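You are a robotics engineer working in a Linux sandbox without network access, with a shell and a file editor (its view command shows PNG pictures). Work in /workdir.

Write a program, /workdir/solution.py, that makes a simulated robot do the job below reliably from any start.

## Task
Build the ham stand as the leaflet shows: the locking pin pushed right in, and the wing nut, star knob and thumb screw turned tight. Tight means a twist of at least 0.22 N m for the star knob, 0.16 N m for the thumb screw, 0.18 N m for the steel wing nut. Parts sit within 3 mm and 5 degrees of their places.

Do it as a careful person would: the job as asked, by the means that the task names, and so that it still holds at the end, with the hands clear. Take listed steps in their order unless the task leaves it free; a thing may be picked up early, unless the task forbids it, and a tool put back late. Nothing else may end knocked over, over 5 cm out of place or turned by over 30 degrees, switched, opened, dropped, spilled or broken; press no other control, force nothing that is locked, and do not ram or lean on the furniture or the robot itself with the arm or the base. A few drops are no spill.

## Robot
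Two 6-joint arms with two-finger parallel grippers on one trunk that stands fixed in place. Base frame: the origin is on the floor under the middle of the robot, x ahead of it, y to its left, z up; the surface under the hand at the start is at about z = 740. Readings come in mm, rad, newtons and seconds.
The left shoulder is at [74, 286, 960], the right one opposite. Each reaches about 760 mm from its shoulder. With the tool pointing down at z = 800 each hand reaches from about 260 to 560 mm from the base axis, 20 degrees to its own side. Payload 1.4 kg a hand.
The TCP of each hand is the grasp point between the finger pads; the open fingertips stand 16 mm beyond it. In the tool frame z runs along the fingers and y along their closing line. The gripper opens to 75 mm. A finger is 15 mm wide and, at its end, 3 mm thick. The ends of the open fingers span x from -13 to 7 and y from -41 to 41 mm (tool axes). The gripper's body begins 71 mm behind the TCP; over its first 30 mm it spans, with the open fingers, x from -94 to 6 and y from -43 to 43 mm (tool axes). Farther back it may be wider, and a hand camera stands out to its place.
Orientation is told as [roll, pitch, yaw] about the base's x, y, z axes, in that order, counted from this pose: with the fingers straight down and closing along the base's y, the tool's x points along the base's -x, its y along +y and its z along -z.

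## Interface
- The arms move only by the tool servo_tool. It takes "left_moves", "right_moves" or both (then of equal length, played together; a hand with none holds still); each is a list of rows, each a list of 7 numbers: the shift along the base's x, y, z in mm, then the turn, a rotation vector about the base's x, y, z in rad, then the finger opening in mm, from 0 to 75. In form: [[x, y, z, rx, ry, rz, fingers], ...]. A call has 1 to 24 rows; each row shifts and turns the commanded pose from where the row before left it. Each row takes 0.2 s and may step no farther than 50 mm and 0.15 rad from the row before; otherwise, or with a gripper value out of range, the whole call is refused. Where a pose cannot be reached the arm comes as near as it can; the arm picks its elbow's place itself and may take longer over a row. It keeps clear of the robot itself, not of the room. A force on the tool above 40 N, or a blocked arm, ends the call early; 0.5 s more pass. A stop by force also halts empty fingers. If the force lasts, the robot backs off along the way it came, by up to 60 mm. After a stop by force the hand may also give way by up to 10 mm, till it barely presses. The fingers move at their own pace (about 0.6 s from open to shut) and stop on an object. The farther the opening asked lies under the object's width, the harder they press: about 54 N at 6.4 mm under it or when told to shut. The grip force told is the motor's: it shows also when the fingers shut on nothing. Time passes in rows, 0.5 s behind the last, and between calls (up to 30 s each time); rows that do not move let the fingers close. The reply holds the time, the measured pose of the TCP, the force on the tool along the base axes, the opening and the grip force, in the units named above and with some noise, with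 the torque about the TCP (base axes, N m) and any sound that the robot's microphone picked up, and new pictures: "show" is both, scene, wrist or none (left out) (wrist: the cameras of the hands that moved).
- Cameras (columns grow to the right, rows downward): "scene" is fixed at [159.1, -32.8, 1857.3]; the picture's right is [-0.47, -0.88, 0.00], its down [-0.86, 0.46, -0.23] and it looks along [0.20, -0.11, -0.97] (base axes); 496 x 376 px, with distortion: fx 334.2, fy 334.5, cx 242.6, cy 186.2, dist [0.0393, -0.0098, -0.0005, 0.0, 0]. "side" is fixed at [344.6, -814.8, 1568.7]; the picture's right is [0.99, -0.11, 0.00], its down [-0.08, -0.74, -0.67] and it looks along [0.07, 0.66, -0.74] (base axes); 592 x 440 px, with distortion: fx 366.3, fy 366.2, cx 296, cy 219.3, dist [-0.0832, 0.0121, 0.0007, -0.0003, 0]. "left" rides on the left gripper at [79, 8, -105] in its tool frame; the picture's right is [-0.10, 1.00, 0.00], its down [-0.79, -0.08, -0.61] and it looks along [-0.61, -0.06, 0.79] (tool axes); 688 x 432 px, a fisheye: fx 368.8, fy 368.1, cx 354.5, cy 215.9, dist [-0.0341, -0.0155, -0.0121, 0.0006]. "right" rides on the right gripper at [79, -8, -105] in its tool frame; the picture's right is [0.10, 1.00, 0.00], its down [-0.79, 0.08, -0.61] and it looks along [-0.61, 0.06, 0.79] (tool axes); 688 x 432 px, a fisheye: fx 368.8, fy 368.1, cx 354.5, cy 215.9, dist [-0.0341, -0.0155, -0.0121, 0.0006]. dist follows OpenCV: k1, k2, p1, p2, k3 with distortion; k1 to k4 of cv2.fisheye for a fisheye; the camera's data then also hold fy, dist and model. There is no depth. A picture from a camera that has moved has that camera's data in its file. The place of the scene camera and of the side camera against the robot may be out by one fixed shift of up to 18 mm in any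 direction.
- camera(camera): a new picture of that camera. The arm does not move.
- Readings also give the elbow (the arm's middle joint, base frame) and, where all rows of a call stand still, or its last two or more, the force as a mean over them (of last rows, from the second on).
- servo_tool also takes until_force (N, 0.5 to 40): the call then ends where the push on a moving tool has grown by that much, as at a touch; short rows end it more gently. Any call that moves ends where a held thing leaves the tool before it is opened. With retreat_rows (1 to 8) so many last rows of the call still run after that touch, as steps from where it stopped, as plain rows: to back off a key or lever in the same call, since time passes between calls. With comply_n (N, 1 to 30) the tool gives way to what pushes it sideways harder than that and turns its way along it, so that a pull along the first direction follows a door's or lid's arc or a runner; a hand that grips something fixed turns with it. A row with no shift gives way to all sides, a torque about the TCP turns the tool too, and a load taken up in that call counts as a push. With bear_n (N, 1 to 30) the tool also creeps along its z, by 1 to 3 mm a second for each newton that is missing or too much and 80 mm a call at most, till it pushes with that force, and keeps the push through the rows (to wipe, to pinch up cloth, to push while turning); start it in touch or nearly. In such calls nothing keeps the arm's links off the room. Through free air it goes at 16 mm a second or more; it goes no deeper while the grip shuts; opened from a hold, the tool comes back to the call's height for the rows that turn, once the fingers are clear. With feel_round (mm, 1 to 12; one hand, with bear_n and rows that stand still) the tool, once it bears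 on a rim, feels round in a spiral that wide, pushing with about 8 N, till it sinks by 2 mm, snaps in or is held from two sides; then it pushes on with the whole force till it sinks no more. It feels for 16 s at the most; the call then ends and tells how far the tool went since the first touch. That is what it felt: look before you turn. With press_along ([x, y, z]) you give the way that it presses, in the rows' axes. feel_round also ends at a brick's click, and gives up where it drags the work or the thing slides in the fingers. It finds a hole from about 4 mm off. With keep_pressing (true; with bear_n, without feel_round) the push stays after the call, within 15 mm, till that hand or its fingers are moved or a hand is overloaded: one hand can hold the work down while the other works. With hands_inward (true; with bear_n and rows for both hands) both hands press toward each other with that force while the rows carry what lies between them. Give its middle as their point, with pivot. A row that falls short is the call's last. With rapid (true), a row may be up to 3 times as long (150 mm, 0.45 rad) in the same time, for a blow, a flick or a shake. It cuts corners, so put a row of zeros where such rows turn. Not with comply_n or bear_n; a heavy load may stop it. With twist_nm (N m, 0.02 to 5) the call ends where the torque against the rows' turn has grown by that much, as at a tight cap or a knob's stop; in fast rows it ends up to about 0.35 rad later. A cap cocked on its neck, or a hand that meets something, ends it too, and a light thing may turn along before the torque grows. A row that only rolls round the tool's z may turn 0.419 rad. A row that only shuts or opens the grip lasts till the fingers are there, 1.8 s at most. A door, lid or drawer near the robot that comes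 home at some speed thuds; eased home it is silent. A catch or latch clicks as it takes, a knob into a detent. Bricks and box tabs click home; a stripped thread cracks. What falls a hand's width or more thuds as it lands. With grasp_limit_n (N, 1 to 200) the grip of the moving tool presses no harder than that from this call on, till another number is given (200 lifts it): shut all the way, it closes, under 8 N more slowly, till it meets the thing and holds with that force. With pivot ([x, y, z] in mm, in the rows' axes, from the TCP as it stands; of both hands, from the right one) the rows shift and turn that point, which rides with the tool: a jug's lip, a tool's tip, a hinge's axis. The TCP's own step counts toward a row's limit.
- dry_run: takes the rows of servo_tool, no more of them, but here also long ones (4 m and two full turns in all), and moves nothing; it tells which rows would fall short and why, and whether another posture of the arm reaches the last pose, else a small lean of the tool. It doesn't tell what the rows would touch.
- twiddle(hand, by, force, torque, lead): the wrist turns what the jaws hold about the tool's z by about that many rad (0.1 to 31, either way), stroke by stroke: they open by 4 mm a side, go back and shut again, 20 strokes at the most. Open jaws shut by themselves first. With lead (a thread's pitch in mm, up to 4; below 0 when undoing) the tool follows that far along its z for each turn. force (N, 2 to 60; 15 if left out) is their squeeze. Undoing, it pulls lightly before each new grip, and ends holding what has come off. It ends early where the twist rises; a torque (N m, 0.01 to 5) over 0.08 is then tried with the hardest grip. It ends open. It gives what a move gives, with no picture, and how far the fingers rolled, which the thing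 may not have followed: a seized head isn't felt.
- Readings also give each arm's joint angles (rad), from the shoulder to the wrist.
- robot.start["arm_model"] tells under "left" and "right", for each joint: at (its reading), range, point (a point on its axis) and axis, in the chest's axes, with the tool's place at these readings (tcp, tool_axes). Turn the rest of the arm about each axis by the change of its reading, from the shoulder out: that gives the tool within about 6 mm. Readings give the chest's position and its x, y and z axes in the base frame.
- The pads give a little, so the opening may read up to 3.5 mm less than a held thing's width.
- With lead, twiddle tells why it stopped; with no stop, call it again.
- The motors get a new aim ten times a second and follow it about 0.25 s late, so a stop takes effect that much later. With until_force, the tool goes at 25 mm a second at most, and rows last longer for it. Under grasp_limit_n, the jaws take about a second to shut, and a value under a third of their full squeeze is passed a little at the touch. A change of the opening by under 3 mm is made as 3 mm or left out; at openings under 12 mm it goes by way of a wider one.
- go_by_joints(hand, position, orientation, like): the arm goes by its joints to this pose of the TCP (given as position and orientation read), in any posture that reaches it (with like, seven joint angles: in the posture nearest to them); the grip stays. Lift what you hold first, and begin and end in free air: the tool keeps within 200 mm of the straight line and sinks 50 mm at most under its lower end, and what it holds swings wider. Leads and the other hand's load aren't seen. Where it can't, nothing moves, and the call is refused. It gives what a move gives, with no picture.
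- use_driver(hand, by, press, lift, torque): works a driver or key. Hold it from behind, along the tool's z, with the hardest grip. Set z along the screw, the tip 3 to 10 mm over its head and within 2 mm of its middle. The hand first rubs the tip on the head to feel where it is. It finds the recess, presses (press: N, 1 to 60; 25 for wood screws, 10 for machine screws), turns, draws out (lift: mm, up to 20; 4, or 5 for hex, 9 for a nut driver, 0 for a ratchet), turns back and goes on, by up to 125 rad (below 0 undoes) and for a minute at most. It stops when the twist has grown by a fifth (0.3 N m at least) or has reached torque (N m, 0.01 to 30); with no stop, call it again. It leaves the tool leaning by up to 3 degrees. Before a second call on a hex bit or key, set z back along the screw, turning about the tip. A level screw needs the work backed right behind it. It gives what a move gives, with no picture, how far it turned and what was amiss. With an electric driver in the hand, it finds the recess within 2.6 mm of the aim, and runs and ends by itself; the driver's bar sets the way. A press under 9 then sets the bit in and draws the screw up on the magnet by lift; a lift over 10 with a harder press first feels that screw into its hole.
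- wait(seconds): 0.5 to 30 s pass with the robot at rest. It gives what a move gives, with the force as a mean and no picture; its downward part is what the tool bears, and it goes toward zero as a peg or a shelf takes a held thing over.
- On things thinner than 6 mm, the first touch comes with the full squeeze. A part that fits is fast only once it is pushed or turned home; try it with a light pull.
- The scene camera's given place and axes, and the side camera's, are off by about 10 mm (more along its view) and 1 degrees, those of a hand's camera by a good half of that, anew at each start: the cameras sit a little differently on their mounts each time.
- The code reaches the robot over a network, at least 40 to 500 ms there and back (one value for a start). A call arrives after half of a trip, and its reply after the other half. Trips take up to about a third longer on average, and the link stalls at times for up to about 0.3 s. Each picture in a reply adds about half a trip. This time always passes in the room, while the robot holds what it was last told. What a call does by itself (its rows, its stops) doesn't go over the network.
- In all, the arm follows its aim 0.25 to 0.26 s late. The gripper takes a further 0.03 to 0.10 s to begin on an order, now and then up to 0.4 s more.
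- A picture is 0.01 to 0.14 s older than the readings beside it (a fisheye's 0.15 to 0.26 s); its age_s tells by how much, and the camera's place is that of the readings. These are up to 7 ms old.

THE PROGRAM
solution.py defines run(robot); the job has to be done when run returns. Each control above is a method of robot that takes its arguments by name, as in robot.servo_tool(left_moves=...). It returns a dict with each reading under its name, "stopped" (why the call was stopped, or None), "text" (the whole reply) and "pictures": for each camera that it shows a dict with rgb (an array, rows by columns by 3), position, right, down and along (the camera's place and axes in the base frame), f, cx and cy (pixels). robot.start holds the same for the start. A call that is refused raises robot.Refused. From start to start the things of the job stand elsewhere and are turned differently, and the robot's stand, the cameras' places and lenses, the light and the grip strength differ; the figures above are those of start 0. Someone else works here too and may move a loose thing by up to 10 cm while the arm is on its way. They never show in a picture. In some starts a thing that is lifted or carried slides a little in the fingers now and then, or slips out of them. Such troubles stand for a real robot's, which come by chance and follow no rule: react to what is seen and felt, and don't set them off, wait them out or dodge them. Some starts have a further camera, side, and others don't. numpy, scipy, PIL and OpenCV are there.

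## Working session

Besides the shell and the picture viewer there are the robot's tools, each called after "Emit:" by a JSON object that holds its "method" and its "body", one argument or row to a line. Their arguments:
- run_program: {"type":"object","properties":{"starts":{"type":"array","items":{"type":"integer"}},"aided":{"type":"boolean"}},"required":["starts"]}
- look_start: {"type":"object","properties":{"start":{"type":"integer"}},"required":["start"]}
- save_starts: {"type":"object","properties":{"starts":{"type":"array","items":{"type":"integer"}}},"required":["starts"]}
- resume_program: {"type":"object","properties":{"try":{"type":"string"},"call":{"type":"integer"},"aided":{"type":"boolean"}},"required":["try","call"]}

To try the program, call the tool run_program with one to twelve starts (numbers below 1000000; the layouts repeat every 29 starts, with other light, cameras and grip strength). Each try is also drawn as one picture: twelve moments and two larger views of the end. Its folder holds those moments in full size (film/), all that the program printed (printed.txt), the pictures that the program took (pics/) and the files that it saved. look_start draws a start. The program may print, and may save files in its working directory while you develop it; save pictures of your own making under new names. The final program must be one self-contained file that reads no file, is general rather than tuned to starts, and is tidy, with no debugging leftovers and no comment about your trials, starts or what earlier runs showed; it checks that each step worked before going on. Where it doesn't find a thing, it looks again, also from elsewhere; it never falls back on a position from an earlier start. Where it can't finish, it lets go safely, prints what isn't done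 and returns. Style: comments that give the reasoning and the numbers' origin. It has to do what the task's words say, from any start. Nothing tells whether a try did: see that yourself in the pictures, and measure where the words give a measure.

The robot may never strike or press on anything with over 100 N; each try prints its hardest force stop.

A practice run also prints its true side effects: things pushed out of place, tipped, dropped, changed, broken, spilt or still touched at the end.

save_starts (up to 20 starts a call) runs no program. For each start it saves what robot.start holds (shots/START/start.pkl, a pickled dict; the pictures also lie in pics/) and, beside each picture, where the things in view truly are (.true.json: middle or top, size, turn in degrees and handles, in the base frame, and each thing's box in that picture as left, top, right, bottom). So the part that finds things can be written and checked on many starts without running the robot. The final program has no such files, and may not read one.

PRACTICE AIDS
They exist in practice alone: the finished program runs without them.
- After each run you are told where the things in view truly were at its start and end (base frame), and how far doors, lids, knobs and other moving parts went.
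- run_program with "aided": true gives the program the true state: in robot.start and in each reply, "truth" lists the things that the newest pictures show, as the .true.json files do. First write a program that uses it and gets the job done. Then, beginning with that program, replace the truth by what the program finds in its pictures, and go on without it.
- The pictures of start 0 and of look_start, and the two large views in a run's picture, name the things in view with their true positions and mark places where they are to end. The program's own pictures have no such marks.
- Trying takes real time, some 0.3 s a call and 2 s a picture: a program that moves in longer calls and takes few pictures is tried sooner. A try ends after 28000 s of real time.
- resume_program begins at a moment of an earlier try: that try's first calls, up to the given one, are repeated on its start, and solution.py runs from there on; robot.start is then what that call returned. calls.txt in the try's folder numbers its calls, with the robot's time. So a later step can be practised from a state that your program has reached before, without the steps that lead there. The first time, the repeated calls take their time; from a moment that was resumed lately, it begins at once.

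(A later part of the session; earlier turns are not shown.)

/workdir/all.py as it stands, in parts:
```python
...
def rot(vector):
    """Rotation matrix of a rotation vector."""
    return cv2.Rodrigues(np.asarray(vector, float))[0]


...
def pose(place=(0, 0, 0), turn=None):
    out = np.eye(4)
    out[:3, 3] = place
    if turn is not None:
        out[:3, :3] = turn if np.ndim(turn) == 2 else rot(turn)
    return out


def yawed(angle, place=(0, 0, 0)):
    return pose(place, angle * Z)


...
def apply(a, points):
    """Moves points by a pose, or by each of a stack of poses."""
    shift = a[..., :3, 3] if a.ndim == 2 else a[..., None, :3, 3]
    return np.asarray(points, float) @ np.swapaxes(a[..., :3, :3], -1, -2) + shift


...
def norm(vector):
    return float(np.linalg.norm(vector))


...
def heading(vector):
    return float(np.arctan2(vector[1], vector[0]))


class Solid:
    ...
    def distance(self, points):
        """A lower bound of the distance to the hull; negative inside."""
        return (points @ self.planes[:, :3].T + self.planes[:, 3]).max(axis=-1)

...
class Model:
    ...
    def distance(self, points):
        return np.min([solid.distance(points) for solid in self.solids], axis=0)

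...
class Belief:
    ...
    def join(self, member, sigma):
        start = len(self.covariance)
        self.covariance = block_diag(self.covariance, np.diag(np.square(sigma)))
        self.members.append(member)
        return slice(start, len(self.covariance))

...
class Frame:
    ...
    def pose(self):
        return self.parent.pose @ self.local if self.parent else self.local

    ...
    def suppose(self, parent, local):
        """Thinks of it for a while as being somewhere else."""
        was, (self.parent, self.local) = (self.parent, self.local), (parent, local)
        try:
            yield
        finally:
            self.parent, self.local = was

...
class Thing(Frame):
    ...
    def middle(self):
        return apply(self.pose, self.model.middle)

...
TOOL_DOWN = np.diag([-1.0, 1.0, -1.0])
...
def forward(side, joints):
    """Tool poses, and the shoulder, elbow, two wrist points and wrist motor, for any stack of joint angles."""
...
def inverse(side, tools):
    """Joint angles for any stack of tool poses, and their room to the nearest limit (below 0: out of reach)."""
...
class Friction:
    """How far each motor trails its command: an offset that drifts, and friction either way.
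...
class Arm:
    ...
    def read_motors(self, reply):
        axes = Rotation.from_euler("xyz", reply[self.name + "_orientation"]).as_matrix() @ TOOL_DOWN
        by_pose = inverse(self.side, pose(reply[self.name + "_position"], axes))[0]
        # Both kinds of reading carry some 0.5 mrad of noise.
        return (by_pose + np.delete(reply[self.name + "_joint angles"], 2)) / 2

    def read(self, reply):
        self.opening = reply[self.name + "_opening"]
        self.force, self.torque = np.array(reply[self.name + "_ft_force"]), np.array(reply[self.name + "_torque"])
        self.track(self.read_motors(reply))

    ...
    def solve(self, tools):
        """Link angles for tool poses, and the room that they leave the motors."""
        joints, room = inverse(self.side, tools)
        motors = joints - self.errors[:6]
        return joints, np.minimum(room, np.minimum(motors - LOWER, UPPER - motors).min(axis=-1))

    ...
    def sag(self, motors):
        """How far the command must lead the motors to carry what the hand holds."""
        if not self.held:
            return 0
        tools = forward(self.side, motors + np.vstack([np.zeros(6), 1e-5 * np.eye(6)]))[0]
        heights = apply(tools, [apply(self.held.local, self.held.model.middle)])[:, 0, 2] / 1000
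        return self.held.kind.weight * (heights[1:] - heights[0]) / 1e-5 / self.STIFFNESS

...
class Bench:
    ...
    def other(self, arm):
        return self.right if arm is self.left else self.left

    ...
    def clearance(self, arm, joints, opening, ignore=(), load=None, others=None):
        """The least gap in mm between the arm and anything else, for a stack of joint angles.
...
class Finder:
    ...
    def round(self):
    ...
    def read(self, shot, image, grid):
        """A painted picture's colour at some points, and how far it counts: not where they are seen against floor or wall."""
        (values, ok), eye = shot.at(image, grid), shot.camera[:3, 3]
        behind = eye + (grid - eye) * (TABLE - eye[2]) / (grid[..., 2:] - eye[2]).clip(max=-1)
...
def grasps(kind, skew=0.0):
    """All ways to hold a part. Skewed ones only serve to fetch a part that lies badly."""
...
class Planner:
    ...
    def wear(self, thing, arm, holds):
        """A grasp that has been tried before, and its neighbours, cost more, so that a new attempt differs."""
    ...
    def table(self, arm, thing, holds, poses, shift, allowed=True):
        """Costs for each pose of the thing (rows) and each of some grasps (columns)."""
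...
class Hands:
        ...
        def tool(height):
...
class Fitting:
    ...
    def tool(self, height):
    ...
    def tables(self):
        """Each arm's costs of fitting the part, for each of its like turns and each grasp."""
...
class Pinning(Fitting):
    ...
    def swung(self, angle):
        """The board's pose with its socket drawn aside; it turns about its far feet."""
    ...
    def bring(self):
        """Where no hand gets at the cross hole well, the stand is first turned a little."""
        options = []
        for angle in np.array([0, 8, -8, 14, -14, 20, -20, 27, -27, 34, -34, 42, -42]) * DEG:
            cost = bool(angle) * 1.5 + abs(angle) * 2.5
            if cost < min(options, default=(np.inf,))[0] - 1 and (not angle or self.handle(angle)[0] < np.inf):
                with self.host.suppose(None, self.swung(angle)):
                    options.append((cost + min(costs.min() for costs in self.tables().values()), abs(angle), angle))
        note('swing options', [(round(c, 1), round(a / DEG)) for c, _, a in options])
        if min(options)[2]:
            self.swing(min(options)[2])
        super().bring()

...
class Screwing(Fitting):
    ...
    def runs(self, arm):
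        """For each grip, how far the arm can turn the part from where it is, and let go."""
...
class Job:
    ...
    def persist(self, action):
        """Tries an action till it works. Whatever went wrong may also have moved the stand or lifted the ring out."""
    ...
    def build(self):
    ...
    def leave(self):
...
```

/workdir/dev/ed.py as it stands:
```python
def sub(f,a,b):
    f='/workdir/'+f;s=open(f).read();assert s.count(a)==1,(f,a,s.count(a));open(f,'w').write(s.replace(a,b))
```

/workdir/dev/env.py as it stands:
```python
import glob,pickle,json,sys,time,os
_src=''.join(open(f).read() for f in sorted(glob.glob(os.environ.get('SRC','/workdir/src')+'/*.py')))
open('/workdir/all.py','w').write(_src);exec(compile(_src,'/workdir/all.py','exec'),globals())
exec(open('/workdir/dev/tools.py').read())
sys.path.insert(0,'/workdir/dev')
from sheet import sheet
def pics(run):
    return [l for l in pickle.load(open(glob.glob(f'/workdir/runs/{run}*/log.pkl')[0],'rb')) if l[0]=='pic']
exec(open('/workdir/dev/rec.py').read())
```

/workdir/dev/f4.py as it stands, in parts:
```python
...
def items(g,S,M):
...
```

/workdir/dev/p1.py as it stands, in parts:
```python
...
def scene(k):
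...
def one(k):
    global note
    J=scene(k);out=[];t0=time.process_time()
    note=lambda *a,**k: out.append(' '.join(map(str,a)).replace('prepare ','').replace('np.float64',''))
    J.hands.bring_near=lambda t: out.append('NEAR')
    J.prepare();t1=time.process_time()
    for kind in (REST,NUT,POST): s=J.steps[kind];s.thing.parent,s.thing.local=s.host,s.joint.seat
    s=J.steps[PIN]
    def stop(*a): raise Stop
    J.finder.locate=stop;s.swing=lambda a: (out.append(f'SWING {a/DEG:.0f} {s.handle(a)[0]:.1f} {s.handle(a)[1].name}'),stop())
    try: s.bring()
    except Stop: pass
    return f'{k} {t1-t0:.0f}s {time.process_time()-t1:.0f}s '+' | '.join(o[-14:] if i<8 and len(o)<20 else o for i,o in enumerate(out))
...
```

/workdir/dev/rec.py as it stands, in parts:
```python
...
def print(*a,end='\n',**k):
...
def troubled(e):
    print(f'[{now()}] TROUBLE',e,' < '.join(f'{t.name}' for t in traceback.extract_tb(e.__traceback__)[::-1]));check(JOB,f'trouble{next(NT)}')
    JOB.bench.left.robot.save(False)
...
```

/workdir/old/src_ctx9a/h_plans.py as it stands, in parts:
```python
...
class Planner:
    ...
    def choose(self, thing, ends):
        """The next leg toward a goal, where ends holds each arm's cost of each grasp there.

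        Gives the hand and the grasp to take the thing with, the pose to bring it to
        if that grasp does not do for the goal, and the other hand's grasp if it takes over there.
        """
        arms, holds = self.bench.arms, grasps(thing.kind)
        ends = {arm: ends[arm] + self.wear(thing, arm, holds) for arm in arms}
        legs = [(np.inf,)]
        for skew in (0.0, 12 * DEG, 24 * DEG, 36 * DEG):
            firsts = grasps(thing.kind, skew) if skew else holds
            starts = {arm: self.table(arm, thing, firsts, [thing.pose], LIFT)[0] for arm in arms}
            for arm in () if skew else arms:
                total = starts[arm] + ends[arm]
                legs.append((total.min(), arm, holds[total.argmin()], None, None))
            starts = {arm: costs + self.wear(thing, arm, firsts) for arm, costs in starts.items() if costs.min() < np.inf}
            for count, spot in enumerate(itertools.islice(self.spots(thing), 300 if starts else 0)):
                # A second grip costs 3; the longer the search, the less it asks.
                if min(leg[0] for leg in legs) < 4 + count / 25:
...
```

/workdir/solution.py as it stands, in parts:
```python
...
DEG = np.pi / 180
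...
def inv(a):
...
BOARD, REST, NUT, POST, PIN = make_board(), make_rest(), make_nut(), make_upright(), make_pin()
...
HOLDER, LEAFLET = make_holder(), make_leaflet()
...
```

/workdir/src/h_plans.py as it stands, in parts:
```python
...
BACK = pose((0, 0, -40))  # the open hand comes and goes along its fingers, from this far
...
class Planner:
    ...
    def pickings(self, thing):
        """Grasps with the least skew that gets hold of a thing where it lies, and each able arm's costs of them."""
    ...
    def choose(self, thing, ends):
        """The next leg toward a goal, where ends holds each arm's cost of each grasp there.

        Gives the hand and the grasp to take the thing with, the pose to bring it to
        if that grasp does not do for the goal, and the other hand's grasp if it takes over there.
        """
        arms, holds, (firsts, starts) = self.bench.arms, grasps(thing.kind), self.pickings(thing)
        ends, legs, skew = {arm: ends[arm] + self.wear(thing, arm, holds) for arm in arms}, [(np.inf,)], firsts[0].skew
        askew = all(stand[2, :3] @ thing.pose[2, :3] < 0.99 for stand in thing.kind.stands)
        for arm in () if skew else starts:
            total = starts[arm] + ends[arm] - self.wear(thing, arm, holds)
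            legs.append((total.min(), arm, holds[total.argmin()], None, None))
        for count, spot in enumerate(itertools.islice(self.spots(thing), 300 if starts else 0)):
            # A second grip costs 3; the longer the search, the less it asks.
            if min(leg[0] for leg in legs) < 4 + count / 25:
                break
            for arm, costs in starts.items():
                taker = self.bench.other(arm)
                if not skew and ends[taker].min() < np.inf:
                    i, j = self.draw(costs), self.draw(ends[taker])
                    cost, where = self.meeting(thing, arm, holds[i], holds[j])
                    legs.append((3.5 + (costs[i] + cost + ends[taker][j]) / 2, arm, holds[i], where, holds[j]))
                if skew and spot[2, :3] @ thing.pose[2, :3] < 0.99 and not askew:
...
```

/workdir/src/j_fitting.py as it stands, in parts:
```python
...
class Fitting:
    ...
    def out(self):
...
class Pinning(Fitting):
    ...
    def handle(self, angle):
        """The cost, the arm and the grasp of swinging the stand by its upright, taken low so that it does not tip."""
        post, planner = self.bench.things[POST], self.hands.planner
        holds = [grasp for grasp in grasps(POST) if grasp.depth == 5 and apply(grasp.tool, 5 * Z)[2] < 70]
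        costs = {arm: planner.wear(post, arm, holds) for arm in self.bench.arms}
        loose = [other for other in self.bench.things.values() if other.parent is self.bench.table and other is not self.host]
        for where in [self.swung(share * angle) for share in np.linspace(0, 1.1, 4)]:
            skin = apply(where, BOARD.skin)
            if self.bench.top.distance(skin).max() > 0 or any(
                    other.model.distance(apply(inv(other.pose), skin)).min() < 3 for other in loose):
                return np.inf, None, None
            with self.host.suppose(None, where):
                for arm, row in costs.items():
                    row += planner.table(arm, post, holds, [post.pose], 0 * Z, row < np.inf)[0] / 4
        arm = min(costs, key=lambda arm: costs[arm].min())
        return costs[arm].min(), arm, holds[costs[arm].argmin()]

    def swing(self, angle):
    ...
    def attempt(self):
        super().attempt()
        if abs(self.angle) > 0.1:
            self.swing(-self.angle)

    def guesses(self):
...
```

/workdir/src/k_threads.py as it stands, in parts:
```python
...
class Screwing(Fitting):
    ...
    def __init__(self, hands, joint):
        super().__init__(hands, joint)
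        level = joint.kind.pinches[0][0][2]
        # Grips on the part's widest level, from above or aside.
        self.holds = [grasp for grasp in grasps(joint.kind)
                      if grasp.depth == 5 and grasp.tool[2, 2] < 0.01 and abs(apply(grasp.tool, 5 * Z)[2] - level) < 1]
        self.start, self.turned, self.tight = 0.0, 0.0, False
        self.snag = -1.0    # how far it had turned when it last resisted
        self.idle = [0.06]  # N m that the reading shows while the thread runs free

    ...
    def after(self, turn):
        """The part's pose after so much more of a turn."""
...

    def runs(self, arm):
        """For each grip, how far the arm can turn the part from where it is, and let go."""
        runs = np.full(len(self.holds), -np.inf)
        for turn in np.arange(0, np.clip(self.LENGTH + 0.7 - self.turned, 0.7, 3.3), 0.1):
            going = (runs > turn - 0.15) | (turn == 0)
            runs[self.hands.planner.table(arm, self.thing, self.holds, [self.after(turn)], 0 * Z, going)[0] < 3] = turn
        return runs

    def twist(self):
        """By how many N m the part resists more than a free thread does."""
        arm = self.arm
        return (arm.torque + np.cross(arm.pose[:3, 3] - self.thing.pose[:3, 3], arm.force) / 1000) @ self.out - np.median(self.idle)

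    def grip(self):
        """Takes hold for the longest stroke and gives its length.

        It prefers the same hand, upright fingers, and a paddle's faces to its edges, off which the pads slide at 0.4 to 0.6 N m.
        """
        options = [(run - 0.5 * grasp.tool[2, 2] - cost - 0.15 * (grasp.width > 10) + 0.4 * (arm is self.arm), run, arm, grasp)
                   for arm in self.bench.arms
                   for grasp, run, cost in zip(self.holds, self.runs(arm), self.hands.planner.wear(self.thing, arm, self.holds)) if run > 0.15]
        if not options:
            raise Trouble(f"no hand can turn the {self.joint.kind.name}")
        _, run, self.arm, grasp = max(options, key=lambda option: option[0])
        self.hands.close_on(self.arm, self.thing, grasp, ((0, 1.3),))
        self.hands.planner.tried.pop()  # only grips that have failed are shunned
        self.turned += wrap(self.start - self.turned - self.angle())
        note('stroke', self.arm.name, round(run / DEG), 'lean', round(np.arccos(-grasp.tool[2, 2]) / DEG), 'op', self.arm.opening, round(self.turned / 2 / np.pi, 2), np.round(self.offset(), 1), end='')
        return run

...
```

```bash
cd /workdir/dev; export OMP_NUM_THREADS=1; cat > p2.py <<'E'
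from p1 import *
def one(k):
    J=scene(k);B=J.bench
    for kind in (REST,NUT,POST): s=J.steps[kind];s.thing.parent,s.thing.local=s.host,s.joint.seat
    s=J.steps[PIN];out=[f'{k} board {s.host.middle[:2].round()} {heading(s.host.pose[:3,0])/DEG:.0f}']
    loose=[o for o in B.things.values() if o.parent is B.table and o is not s.host]
    def rate(where):
        skin=apply(where,BOARD.skin);bl=[o.kind.name[-4:] for o in loose if o.model.distance(apply(inv(o.pose),skin)).min()<3]+['EDGE']*bool(B.top.distance(skin).max()>0)
        saved=dict(B.things)
        for o in loose:
            if o.kind not in(LEAFLET,HOLDER,PIN): del B.things[o.kind]
        with s.host.suppose(None,where): c=min(c.min() for c in s.tables().values())
        B.things.update(saved)
        return f'{c:.1f}'+(f"({','.join(bl)})" if bl else '')
    out.append('  swing '+' '.join(f'{a}:'+rate(s.swung(a*DEG)) for a in (0,10,20,30,40,50,-20)))
    out.append('  along '+' '.join(f'{d}:'+rate(s.host.pose@pose((d,0,0))) for d in (-80,-40,40,80)))
    out.append('  across '+' '.join(f'{d}:'+rate(s.host.pose@pose((0,d,0))) for d in (40,80,120)))
    return '\n'.join(out)
if __name__=='__main__':
  with Pool(2) as p:
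    for s in p.imap(one,[int(a) for a in sys.argv[1:]]): print(s,flush=True)
E
time python p2.py 7 8 15 19 22 23 28 25 16
```

```text
7 board [475. -79.] 97
  swing 0:9.5 10:9.4 20:9.4 30:0.6(EDGE) 40:0.3( pin,EDGE) 50:0.4( pin,knob,EDGE) -20:inf(flet)
  along -80:9.6(knob) -40:9.5 40:9.6(lder) 80:inf(lder,crew)
  across 40:9.4 80:9.4 120:9.4( pin)
8 board [ 355. -176.] -92
  swing 0:9.8 10:9.6(flet) 20:1.9(flet) 30:1.7(flet) 40:inf(flet) 50:inf(flet) -20:inf( pin,EDGE)
  along -80:10.0 -40:9.9 40:9.8 80:inf(knob)
  across 40:9.7(flet) 80:5.8(flet) 120:2.2(flet)
15 board [590. -65.] 88
  swing 0:inf 10:inf 20:9.5 30:9.4(crew) 40:9.4( pin) 50:0.5( pin,EDGE) -20:inf(flet)
  along -80:inf( arm) -40:inf( arm) 40:inf 80:inf(lder)
  across 40:inf 80:inf( pin) 120:inf( pin,crew)
19 board [ 337. -147.] -95
  swing 0:inf 10:9.7 20:5.4(flet) 30:1.8(flet) 40:5.2(flet) 50:inf(flet) -20:inf( pin,EDGE)
  along -80:inf -40:inf 40:inf 80:inf(knob)
  across 40:10.0(flet) 80:10.0(flet) 120:5.5(flet)
22 board [426. -21.] 92
  swing 0:9.5 10:9.4 20:5.5(EDGE) 30:0.5(EDGE) 40:0.3(EDGE) 50:0.3(EDGE) -20:inf
  along -80:9.5(knob) -40:9.5 40:9.5 80:9.5
  across 40:9.4 80:9.4 120:9.4(EDGE)
23 board [450.  -9.] 75
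  swing 0:inf 10:9.6 20:9.4 30:6.2 40:0.7(EDGE) 50:0.4( pin,EDGE) -20:inf(flet)
  along -80:9.5( arm) -40:inf( arm) 40:inf(flet) 80:inf(flet,lder)
  across 40:9.5 80:9.4 120:9.4( pin,crew)
28 board [411. -27.] -94
  swing 0:10.9 10:2.4( arm) 20:1.8( arm) 30:1.7( arm) 40:1.6(flet, arm,crew) 50:1.6(flet, arm,crew) -20:inf(EDGE)
  along -80:inf -40:inf 40:10.2 80:10.0
  across 40:5.8( arm) 80:1.8( arm,crew) 120:1.7( arm)
25 board [459. -92.] -91
  swing 0:3.3 10:1.9(flet) 20:1.8(flet) 30:1.7(flet) 40:5.5(flet) 50:inf(flet) -20:10.5( pin)
  along -80:2.1(lder) -40:2.8 40:3.5 80:3.5
  across 40:1.9 80:1.8(flet) 120:1.8(flet)
16 board [449. -10.] -88
  swing 0:3.0 10:1.8 20:1.7 30:1.7(flet) 40:1.7(flet) 50:5.7(flet,crew) -20:10.1
  along -80:2.9(lder) -40:2.9 40:3.2( arm) 80:3.6( arm, pin)
  across 40:1.8(crew) 80:1.7(crew) 120:1.7(flet,crew)
real	3m39.147s
user	6m31.068s
sys	0m1.279s
```

```bash
cd /workdir/dev; export OMP_NUM_THREADS=1; cat > fake.py <<'E'
# the whole plan on a perfect kinematic robot with perfect sight:  fake.py [short] starts
import env
from env import *
from p1 import scene
from multiprocessing import Pool
class Fake:
    class Refused(Exception): pass
    def __init__(s,J):
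        s.J=J;s.P={a.name:forward(a.side,a.motors)[0] for a in J.bench.arms};s.op={'left':75,'right':75};s.log=[];s.truth={};s.t0=time.time();s.base=0
    def save(s,*a): pass
    def reply(s):
        r={'stopped':None};s.log.append(0)
        for a in s.J.bench.arms:
            h=a.name;P=s.P[h];q=inverse(a.side,P)[0];q=q-a.sag(q);P=forward(a.side,q)[0]
            r[h+'_position']=P[:3,3];r[h+'_orientation']=Rotation.from_matrix(P[:3,:3]@TOOL_DOWN).as_euler('xyz');r[h+'_joint angles']=np.insert(q,2,0)
            w=s.J.hands.planner.tried[-1][2].width if getattr(a,'closing',0) else 0
            if s.op[h]==0 and a.opening>1 and s.clasping==h: w=s.width;s.w[h]=w
            r[h+'_opening']=s.op[h] if s.op[h] else s.w[h]
            if s.op[h]: s.w[h]=0
            r[h+'_ft_force']=np.zeros(3);r[h+'_torque']=np.zeros(3)
        return r
    clasping=None;w={'left':0,'right':0}
    def servo_tool(s,**k):
        for h in s.P:
            for row in k.get(h+'_moves',[]):
                assert norm(row[:3])<50 and norm(row[3:6])<.15 and 0<=row[6]<=75,row
                s.P[h]=pose(s.P[h][:3,3]+row[:3],rot(row[3:6])@s.P[h][:3,:3]);s.op[h]=row[6]
        return s.reply()
    def go_by_joints(s,hand,position,orientation,like):
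        s.P[hand]=pose(position,Rotation.from_euler('xyz',orientation).as_matrix()@TOOL_DOWN);return s.reply()
    def wait(s,seconds): return s.reply()
def one(k):
    J=scene(k);B=J.bench;R=Fake(J);R.w=dict(R.w);out=[];t0=time.process_time()
    env.note=lambda *a,**kw: out.append(' '.join(map(str,a)).replace('np.float64',''))
    env.print=env.note;env.mark=lambda s,t: None
    env.troubled=lambda e: out.append('TROUBLE '+' < '.join(f'{t.name}' for t in traceback.extract_tb(e.__traceback__)[::-1]))
    Friction.IDLE=Friction.IDLE*0;Friction.PER_LOAD=Friction.PER_LOAD*0;Job.TRIES=3
    for a in B.arms: a.robot=R;a.friction=Friction(a.side);a.command=a.motors;a.look=lambda:None;a.order=a.opening=75
    B.observe=lambda *a,**k: True;B.scan=lambda *a,**k: True
    J.finder.locate=lambda t: None
    J.finder.close_looks=lambda *a,**k: []
    oc=J.hands.close_on
    def close_on(arm,thing,grasp,*a):
        R.width=grasp.width;old=arm.clasp
        def clasp(o,**k): R.clasping=arm.name;old(o,**k);R.clasping=None
        arm.clasp=clasp
        try: oc(arm,thing,grasp,*a)
        finally: del arm.clasp
    J.hands.close_on=close_on
    for s in J.steps.values():
        s.inspect=lambda:True
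        if isinstance(s,Screwing):
            s.LENGTH=2*np.pi*(1 if 'short' in sys.argv else 6);s.twist=lambda s=s:max(s.turned-s.LENGTH,0)
    try: J.persist(J.prepare);J.build();out.append('DONE');J.leave()
    except Exception as e: out.append('GAVE UP '+traceback.format_exc()[-600:])
    open(f'/tmp/fake{k}.txt','w').write('\n'.join(out))
    keep=[o for o in out if o.startswith(('leg','TROUBLE','A step','GAVE','DONE','swing opt','  push'))]
    return f'== {k} {time.process_time()-t0:.0f}s calls {len(R.log)} strokes {sum(o.startswith("stroke") for o in out)}\n  '+'; '.join(o.replace('leg ','').replace(' skew 0.0','') for o in keep)
if __name__=='__main__':
  with Pool(2,maxtasksperchild=1) as p:
    for s in p.imap(one,[int(a) for a in sys.argv[1:] if a.isdigit()] or range(29)): builtins.print(s,flush=True)
E
time python fake.py short 5 15
```

```text
== 5 109s calls 431 strokes 15
  spiked rest 2.2 left w 40 direct; wing nut 7.3 left w 36 spot; wing nut 6.7 left w 36 direct; upright 0.4 right w 30 direct; swing options [((1.8), 0)]; locking pin 5.6 right w 7.6 handover; wooden arm 1.8 right w 40 direct; star knob 1.0 right w 37.6 direct; hoof ring 1.2 left w 22 direct; thumb screw 5.0 left w 7.3 handover; DONE
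== 15 20s calls 115 strokes 6
  spiked rest 3.7 right w 3 direct; wing nut 7.4 left w 36 spot; wing nut 6.9 right w 36 direct; TROUBLE grip < stroke < finish < attempt < persist; A step has failed: no hand can turn the wing nut.; TROUBLE grip < stroke < finish < attempt < persist; A step has failed: no hand can turn the wing nut.; TROUBLE grip < stroke < finish < attempt < persist; A step has failed: no hand can turn the wing nut.; GAVE UP Traceback (most recent call last):
  File "/workdir/dev/fake.py", line 54, in one
    try: J.persist(J.prepare);J.build();out.append('DONE');J.leave()
                              ~~~~~~~^^
  File "/workdir/all.py", line 2658, in build
    self.persist(step.attempt)
    ~~~~~~~~~~~~^^^^^^^^^^^^^^
  File "/workdir/all.py", line 2632, in persist
    raise Trouble(f"{self.TRIES} attempts in a row have failed")
env.Trouble: 3 attempts in a row have failed

real	1m53.771s
user	2m15.942s
sys	0m0.913s
```

```bash
cd /workdir/dev; export OMP_NUM_THREADS=1; cat > p3.py <<'E'
from p1 import *
def one(k):
    J=scene(k);B=J.bench;out=[f'{k} board {B.things[BOARD].middle[:2].round()}']
    for kind,s in J.steps.items():
        s.thing.parent,s.thing.local=s.host,s.joint.seat
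        if kind.name in sys.argv:
            for mode in ('now','all'):
                if mode=='all':
                    level=s.joint.kind.pinches[0][0][2]
                    s.holds=[g for g in grasps(kind) if g.tool[2,2]<.01 and abs(apply(g.tool,g.depth*Z)[2]-level)<1]
                row=[]
                for a in range(0,360//len(kind.same),15):
                    s.turned=s.LENGTH-2;s.thing.local=s.joint.seat@yawed(a*DEG)
                    row.append(max(max(s.runs(arm).max(),-.1) for arm in B.arms)/DEG)
                out.append(f'  {kind.name} {mode} '+' '.join(f'{r:4.0f}' for r in row))
    return '\n'.join(out)
if __name__=='__main__':
  with Pool(2) as p:
    for s in p.imap(one,[int(a) for a in sys.argv[1:] if a.isdigit()]): print(s,flush=True)
E
time python p3.py "wing nut" "thumb screw" 15 1 10 11 14 4
```

```text
15 board [590. -65.]
  wing nut now   52   57   69   52   92   34   46   63   74   63  103   34
  wing nut all  138   63   80   97  109  126  138   63   80   92  109  126
  thumb screw now  115  103  115   74   86  103  115  103  115   74   86  103
  thumb screw all  115  103  115   74   86  103  115  103  115   74   86  103
1 board [555. -25.]
  wing nut now   57   63   17   74   92   63   80   69   57   57   74   52
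  wing nut all  103  120  138   80   92  103  103  120  138   80   92  103
  thumb screw now  103   63   74   92  109  120  103   63   74   92  109  120
  thumb screw all  103   63   74   92  109  120  103   63   74   92  109  120
10 board [ 539. -140.]
  wing nut now  126   92   69   86   97   92   34   63   63   80  103  109
  wing nut all  132  149   74   92  103  120  138  149   74   92  103  120
  thumb screw now   86   63   80   92  109  126   86   63   80   92  109  126
  thumb screw all   86   63   80   92  109  126   86   63   80   92  109  126
11 board [553.  26.]
  wing nut now   69   86   80   86   69   74   86  103  120  132   63   57
  wing nut all   97  115  126  143   69   80   97  109  126  143   69   80
  thumb screw now  120  109   63   74   92  109  120  109   63   74   92  109
  thumb screw all  120  109   63   74   92  109  120  109   63   74   92  109
14 board [ 519. -115.]
  wing nut now  132  149   74   86   97  109  120   63   74   86  103  120
  wing nut all  138  149  126   92  109  120  138  149  126   92  103  120
  thumb screw now   97   63   74   92  109  120   97   63   74   92  109  120
  thumb screw all   97   63   74   92  109  120   97   63   74   92  109  120
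4 board [515. -47.]
  wing nut now  115  103   80   80   97   86  103  120  132   74   86  103
  wing nut all  126  126  138   80   97  109  126  126  138   80   97  109
  thumb screw now  103  120   74   86  103  120  103  120   74   86  103  120
  thumb screw all  103  120   74   86  103  120  103  120   74   86  103  120
real	2m40.987s
user	5m13.350s
sys	0m1.332s
```

```bash
cd /workdir; cat > /tmp/e5.py <<'E'
import sys;sys.path.insert(0,'/workdir/dev')
from ed import sub
def cut(f,a,b,new):
    s=open('/workdir/'+f).read();i=s.index(a);j=s.index(b,i) if b else len(s);open('/workdir/'+f,'w').write(s[:i]+new+s[j:])
K='src/k_threads.py'
cut(K,'        level = joint.kind','        self.start, self.turned, self.tight = 0.0','')
cut(K,'    def runs(','    def twist(','''    def options(self, arm, depth):
        """Grips on the part's widest level, from above or aside, as (worth, run, arm, grasp); run is how far each can turn it.

        Worth more are the hand of the last stroke, upright fingers, and a paddle's faces rather than
        its edges, off which the pads slide at 0.4 to 0.6 N m.
        """
        planner, level = self.hands.planner, self.joint.kind.pinches[0][0][2]
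        holds = [grasp for grasp in grasps(self.joint.kind)
                 if grasp.depth == depth and grasp.tool[2, 2] < 0.01 and abs(apply(grasp.tool, depth * Z)[2] - level) < 1]
        runs = np.full(len(holds), -np.inf)
        for turn in np.arange(0, np.clip(self.LENGTH + 0.7 - self.turned, 0.7, 3.3), 0.1):
            going = (runs > turn - 0.15) | (turn == 0)
            runs[planner.table(arm, self.thing, holds, [self.after(turn)], 0 * Z, going)[0] < 3] = turn
        return [(run - 0.5 * grasp.tool[2, 2] - cost - 0.15 * (grasp.width > 10) + 0.4 * (arm is self.arm), run, arm, grasp)
                for grasp, run, cost in zip(holds, runs, planner.wear(self.thing, arm, holds)) if run > 0.15]

''')
cut(K,'        """Takes hold for the longest','        if not options:','''        """Takes hold for the longest stroke and gives its length; nearer the fingertips only where room is short."""
        options = []
        for depth, arm in itertools.product((5, 9, 12), self.bench.arms):
            if depth == 5 or max((option[1] for option in options), default=0) < 5 / depth:
                options += self.options(arm, depth)
''')
E
python /tmp/e5.py; cd dev; export OMP_NUM_THREADS=1; time python fake.py short 15 7 19 23
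```

```text
== 15 127s calls 326 strokes 6
  spiked rest 3.7 right w 3 direct; wing nut 7.4 left w 36 spot; wing nut 6.9 right w 36 direct; upright 3.5 left w 30 spot; upright 0.5 left w 30 direct; swing options [((inf), 0), ((inf), 8), ((inf), 14), ((11.9), 20)]; locking pin 9.5 left w 7.6 spot; locking pin 9.4 left w 7.6 spot; locking pin 9.6 left w 21.6 spot; locking pin 9.6 left w 7.6 spot; TROUBLE fetch < bring < bring < fit < attempt < attempt < persist; A step has failed: the locking pin does not get into a good grip.; swing options [((9.5), 0), ((inf), -8), ((inf), -14), ((inf), -20)]; locking pin 9.7 left w 7.6 spot; locking pin 9.7 right w 7.6 spot; locking pin 9.8 left w 7.6 spot; locking pin 9.9 left w 21.6 spot; TROUBLE fetch < bring < bring < fit < attempt < attempt < persist; A step has failed: the locking pin does not get into a good grip.; swing options [((9.5), 0), ((inf), -8), ((inf), -14), ((inf), -20)]; locking pin 9.7 left w 7.6 spot; locking pin 9.9 left w 21.6 spot; locking pin 10.0 left w 7.6 spot; locking pin 10.0 left w 7.6 spot; TROUBLE fetch < bring < bring < fit < attempt < attempt < persist; A step has failed: the locking pin does not get into a good grip.; GAVE UP Traceback (most recent call last):
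  File "/workdir/dev/fake.py", line 54, in one
    try: J.persist(J.prepare);J.build();out.append('DONE');J.leave()
                              ~~~~~~~^^
  File "/workdir/all.py", line 2660, in build
    self.persist(step.attempt)
    ~~~~~~~~~~~~^^^^^^^^^^^^^^
  File "/workdir/all.py", line 2634, in persist
    raise Trouble(f"{self.TRIES} attempts in a row have failed")
env.Trouble: 3 attempts in a row have failed

== 7 184s calls 792 strokes 16
  spiked rest 3.3 right w 3 direct; wing nut 7.3 left w 36 spot; wing nut 6.9 left w 36 direct; upright 0.6 left w 30 direct; swing options [((9.7), 0), ((11.3), 8), ((inf), -8), ((11.5), 14), ((inf), -14), ((11.8), 20)]; locking pin 9.1 right w 7.6 spot; locking pin 9.6 left w 7.6 spot; locking pin 9.5 left w 7.6 spot; locking pin 9.7 left w 7.6 spot; TROUBLE fetch < bring < bring < fit < attempt < attempt < persist; A step has failed: the locking pin does not get into a good grip.; swing options [((9.7), 0), ((11.3), 8), ((inf), -8), ((11.5), 14), ((inf), -14), ((11.8), 20)]; locking pin 9.7 left w 7.6 spot; locking pin 10.6 left w 7.6 spot; locking pin 11.3 left w 7.6 spot; locking pin 10.2 left w 21.6 spot; TROUBLE fetch < bring < bring < fit < attempt < attempt < persist; A step has failed: the locking pin does not get into a good grip.; swing options [((9.7), 0), ((11.3), 8), ((inf), -8), ((11.5), 14), ((inf), -14), ((11.8), 20)]; locking pin 10.3 left w 7.6 spot; locking pin 10.5 left w 7.6 spot; locking pin 10.6 left w 21.6 spot; locking pin 10.5 left w 21.6 spot; TROUBLE fetch < bring < bring < fit < attempt < attempt < persist; A step has failed: the locking pin does not get into a good grip.; GAVE UP Traceback (most recent call last):
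  File "/workdir/dev/fake.py", line 54, in one
    try: J.persist(J.prepare);J.build();out.append('DONE');J.leave()
                              ~~~~~~~^^
  File "/workdir/all.py", line 2660, in build
    self.persist(step.attempt)
    ~~~~~~~~~~~~^^^^^^^^^^^^^^
  File "/workdir/all.py", line 2634, in persist
    raise Trouble(f"{self.TRIES} attempts in a row have failed")
env.Trouble: 3 attempts in a row have failed

== 19 227s calls 411 strokes 3
  TROUBLE route < travel < go < close_on < close_on < take < bring_near < prepare < persist; A step has failed: the right arm has no room where it is to go.; spiked rest 2.1 left w 40 direct; wing nut 15.9 right w 36 spot; wing nut 15.6 left w 36 spot; wing nut 15.5 left w 36 spot; wing nut 15.8 right w 36 spot; TROUBLE fetch < bring < fit < attempt < persist; A step has failed: the wing nut does not get into a good grip.; wing nut 16.0 left w 36 spot; wing nut 16.2 left w 36 spot; wing nut 6.7 left w 36 handover; upright 1.6 left w 30 direct; swing options [((inf), 0), ((11.6), 8), ((inf), -8)]; locking pin 9.4 left w 7.6 spot; locking pin 9.4 left w 7.6 spot; locking pin 9.5 left w 7.6 spot; locking pin 9.3 left w 7.6 spot; TROUBLE fetch < bring < bring < fit < attempt < attempt < persist; A step has failed: the locking pin does not get into a good grip.; swing options [((9.7), 0), ((inf), -8), ((inf), -14), ((inf), -20)]; locking pin 9.7 left w 7.6 spot; locking pin 10.0 left w 21.6 spot; locking pin 9.9 left w 21.6 spot; locking pin 10.3 left w 21.6 spot; TROUBLE fetch < bring < bring < fit < attempt < attempt < persist; A step has failed: the locking pin does not get into a good grip.; swing options [((9.7), 0), ((inf), -8), ((inf), -14), ((inf), -20)]; locking pin 10.1 left w 7.6 spot; locking pin 10.1 left w 7.6 spot;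 locking pin 10.1 left w 7.6 spot; locking pin 10.0 left w 21.6 spot; TROUBLE fetch < bring < bring < fit < attempt < attempt < persist; A step has failed: the locking pin does not get into a good grip.; GAVE UP Traceback (most recent call last):
  File "/workdir/dev/fake.py", line 54, in one
    try: J.persist(J.prepare);J.build();out.append('DONE');J.leave()
                              ~~~~~~~^^
  File "/workdir/all.py", line 2660, in build
    self.persist(step.attempt)
    ~~~~~~~~~~~~^^^^^^^^^^^^^^
  File "/workdir/all.py", line 2634, in persist
    raise Trouble(f"{self.TRIES} attempts in a row have failed")
env.Trouble: 3 attempts in a row have failed

== 23 95s calls 242 strokes 3
  spiked rest 1.8 left w 3 direct; wing nut 7.1 left w 36 spot; wing nut 6.4 left w 36 direct; upright 0.4 left w 30 direct; swing options [((inf), 0), ((11.5), 8), ((11.6), 14), ((11.8), 20), ((12.1), 27)]; locking pin 9.0 right w 7.6 spot; locking pin 9.4 right w 21.6 spot; locking pin 9.5 right w 7.6 spot; locking pin 9.9 right w 7.6 spot; TROUBLE fetch < bring < bring < fit < attempt < attempt < persist; A step has failed: the locking pin does not get into a good grip.; swing options [((9.7), 0), ((11.3), 8), ((11.5), 14), ((11.8), 20), ((7.5), 27)]; locking pin 5.3 right w 7.6 handover; TROUBLE swing < attempt < persist; A step has failed: the stand can't be turned.; TROUBLE swing < attempt < persist; A step has failed: the stand can't be turned.; GAVE UP Traceback (most recent call last):
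  File "/workdir/dev/fake.py", line 54, in one
    try: J.persist(J.prepare);J.build();out.append('DONE');J.leave()
                              ~~~~~~~^^
  File "/workdir/all.py", line 2660, in build
    self.persist(step.attempt)
    ~~~~~~~~~~~~^^^^^^^^^^^^^^
  File "/workdir/all.py", line 2634, in persist
    raise Trouble(f"{self.TRIES} attempts in a row have failed")
env.Trouble: 3 attempts in a row have failed

real	6m2.891s
user	10m36.804s
sys	0m1.757s
```

```bash
cd /workdir; cat > /tmp/e6.py <<'E'
import sys;sys.path.insert(0,'/workdir/dev')
from ed import sub
P='src/h_plans.py'
sub(P,'''        ends, legs, skew = {arm: ends[arm] + self.wear(thing, arm, holds) for arm in arms}, [(np.inf,)], firsts[0].skew
''','''        ends = {arm: ends[arm] + self.wear(thing, arm, holds) for arm in arms}
        least, legs, skew = min(costs.min() for costs in ends.values()), [(np.inf,)], firsts[0].skew
        ends = {arm: costs - least for arm, costs in ends.items()}
''')
sub(P,"if min(leg[0] for leg in legs) < 4 + count / 25:","if min(leg[0] for leg in legs) < 3.5 + count / 25:")
F='src/j_fitting.py'
sub(F,"np.linspace(0, 1.1, 4)]:","np.linspace(0, 1, 4)]:")
sub(F,'''            if self.bench.top.distance(skin).max() > 0 or any(
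                    other.model.distance(apply(inv(other.pose), skin)).min() < 3 for other in loose):
''','''            gap = min(other.model.distance(apply(inv(other.pose), skin)).min() for other in loose)
            if angle * self.angle >= 0 and min(gap - 5, -self.bench.top.distance(skin).max()) < 0:  # the way back is free
''')
sub(F,'''        if abs(self.angle) > 0.1:
            self.swing(-self.angle)
''','''        while abs(self.angle) > 0.1:
            self.swing(-np.clip(self.angle, -0.4, 0.4))
''')
E
python /tmp/e6.py; cd dev; export OMP_NUM_THREADS=1; cat > p4.py <<'E'
from p1 import *
k=int(sys.argv[1]);J=scene(k);B=J.bench;P=J.hands.planner
s=J.steps[REST];s.thing.parent,s.thing.local=s.host,s.joint.seat
s=J.steps[NUT];T=s.tables();G=grasps(NUT)
for arm,c in T.items():
    c=c.min(0)
    for w in (36,3.4):
        print(arm.name,w,sorted({(round(np.arccos(-g.tool[2,2])/DEG),round(float(x))) for g,x in zip(G,c) if x<np.inf and g.width==w}))
holds,costs=P.pickings(s.thing);print(s.thing.middle,holds[0].skew)
for arm,c in costs.items(): print('pick',arm.name,sorted({(round(np.arccos(-g.tool[2,2])/DEG),g.width,round(float(x))) for g,x in zip(holds,c) if x<np.inf}))
t=B.things[PIN];holds,costs=P.pickings(t);print(t.middle,holds[0].skew,{a.name:((c<np.inf).sum(),c.min()) for a,c in costs.items()})
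for a,c in costs.items():
    g=holds[c.argmin()];j=a.solve(t.pose@g.tool@BACK)[0];print(B.clearance(a,j[None],g.opening),B.clearance(a,j[None],75))
E
python p4.py 19
```

```text
left 36 [(0, 1), (8, 0), (8, 1), (15, 0), (15, 1), (23, 0), (23, 1)]
left 3.4 [(0, 1), (8, 1), (15, 1), (23, 0), (23, 1), (30, 0), (30, 1), (38, 1), (45, 2), (45, 3), (53, 4), (60, 5), (60, 6)]
right 36 [(0, 1), (8, 0), (8, 1), (8, 2), (15, 0), (15, 1), (15, 2), (23, 0), (23, 1)]
right 3.4 [(0, 1), (0, 2), (8, 1), (8, 2), (15, 0), (15, 1), (15, 3), (23, 0), (23, 1), (23, 3), (30, 0), (30, 1), (30, 4), (38, 1), (38, 3), (45, 2), (45, 3)]
[193.118 -61.916 746.8  ] 0.0
pick left [(68, 36, 2), (75, 36, 2)]
pick right [(68, 36, 2), (75, 36, 1)]
[ 181.676 -345.144  750.6  ] 0.0 {'right': (np.int64(9), np.float64(1.2785137502626278))}
[14.409] [-2.117]
```

```bash
cd /workdir; ls; wc -l src/*.py; ls dev runs | head -150
```

```text
__pycache__
all.py
dev
old
pics
runs
shots
solution.py
src
start0
v
   262 src/a_geometry.py
   223 src/b_parts.py
   156 src/c_vision.py
   122 src/d_belief.py
   380 src/e_arm.py
   245 src/f_bench.py
   447 src/g_search.py
   180 src/h_plans.py
   117 src/i_hands.py
   343 src/j_fitting.py
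   112 src/k_threads.py
    94 src/l_job.py
  2681 total
dev:
b1.py
b2.py
base0.py
build.sh
c1.pkl
c1.py
c2.py
cache
cal008.pkl
cal009.pkl
cfg.py
ck.py
ed.py
env.py
f1.py
f2.py
f3.py
f4.py
f5.py
f6.py
f7.py
f8.py
fake.py
full.py
g1.py
g2.py
g3.py
h1.py
k0.py
k1.py
k2.py
k3.py
k4.py
k5.py
looks
m1.py
m10.py
m11.py
m12.py
m13.py
m14.py
m15.py
m16.py
m2.py
m3.py
m4.py
m5.py
m6.py
m7.py
m8.py
m9.py
mount008.pkl
notes.py
p1.py
p2.py
p3.py
p4.py
p5.py
p6.py
p7.py
p8.py
p9.py
pfit.py
plot.py
pm.py
q1.py
q2.py
q3.py
q4.py
r1.py
r2.py
r3.py
r4.py
r5.py
r6.py
rec.py
s1.py
s2.py
s2.txt
s2b.txt
sheet.py
show.py
t1.py
t10.py
t11.py
t12.py
t13.py
t2.py
t3.py
t4.py
t5.py
t6.py
t7.py
t8.py
t9.py
tools.py
top.py
w1.py
w10.py
w11.py
w12.py
w13.py
w14.py
w15.py
w16.py
w2.py
w3.py
w4.py
w4a.txt
w4b.txt
w5.py
w6.py
w7.py
w8.py
w9.py

runs:
003_start8
004_start7
005_start0
006_start0
007_start0
008_start0
009_start0
010_start1
011_start0
011_start2
011_start7
012_start0
012_start13
012_start2
012_start21
012_start24
012_start7
013_start0
013_start13
013_start2
013_start21
013_start24
013_start7
014_start0
015_start0
016_start2
017_start2
018_start13
018_start20
018_start5
018_start6
019_start13
```

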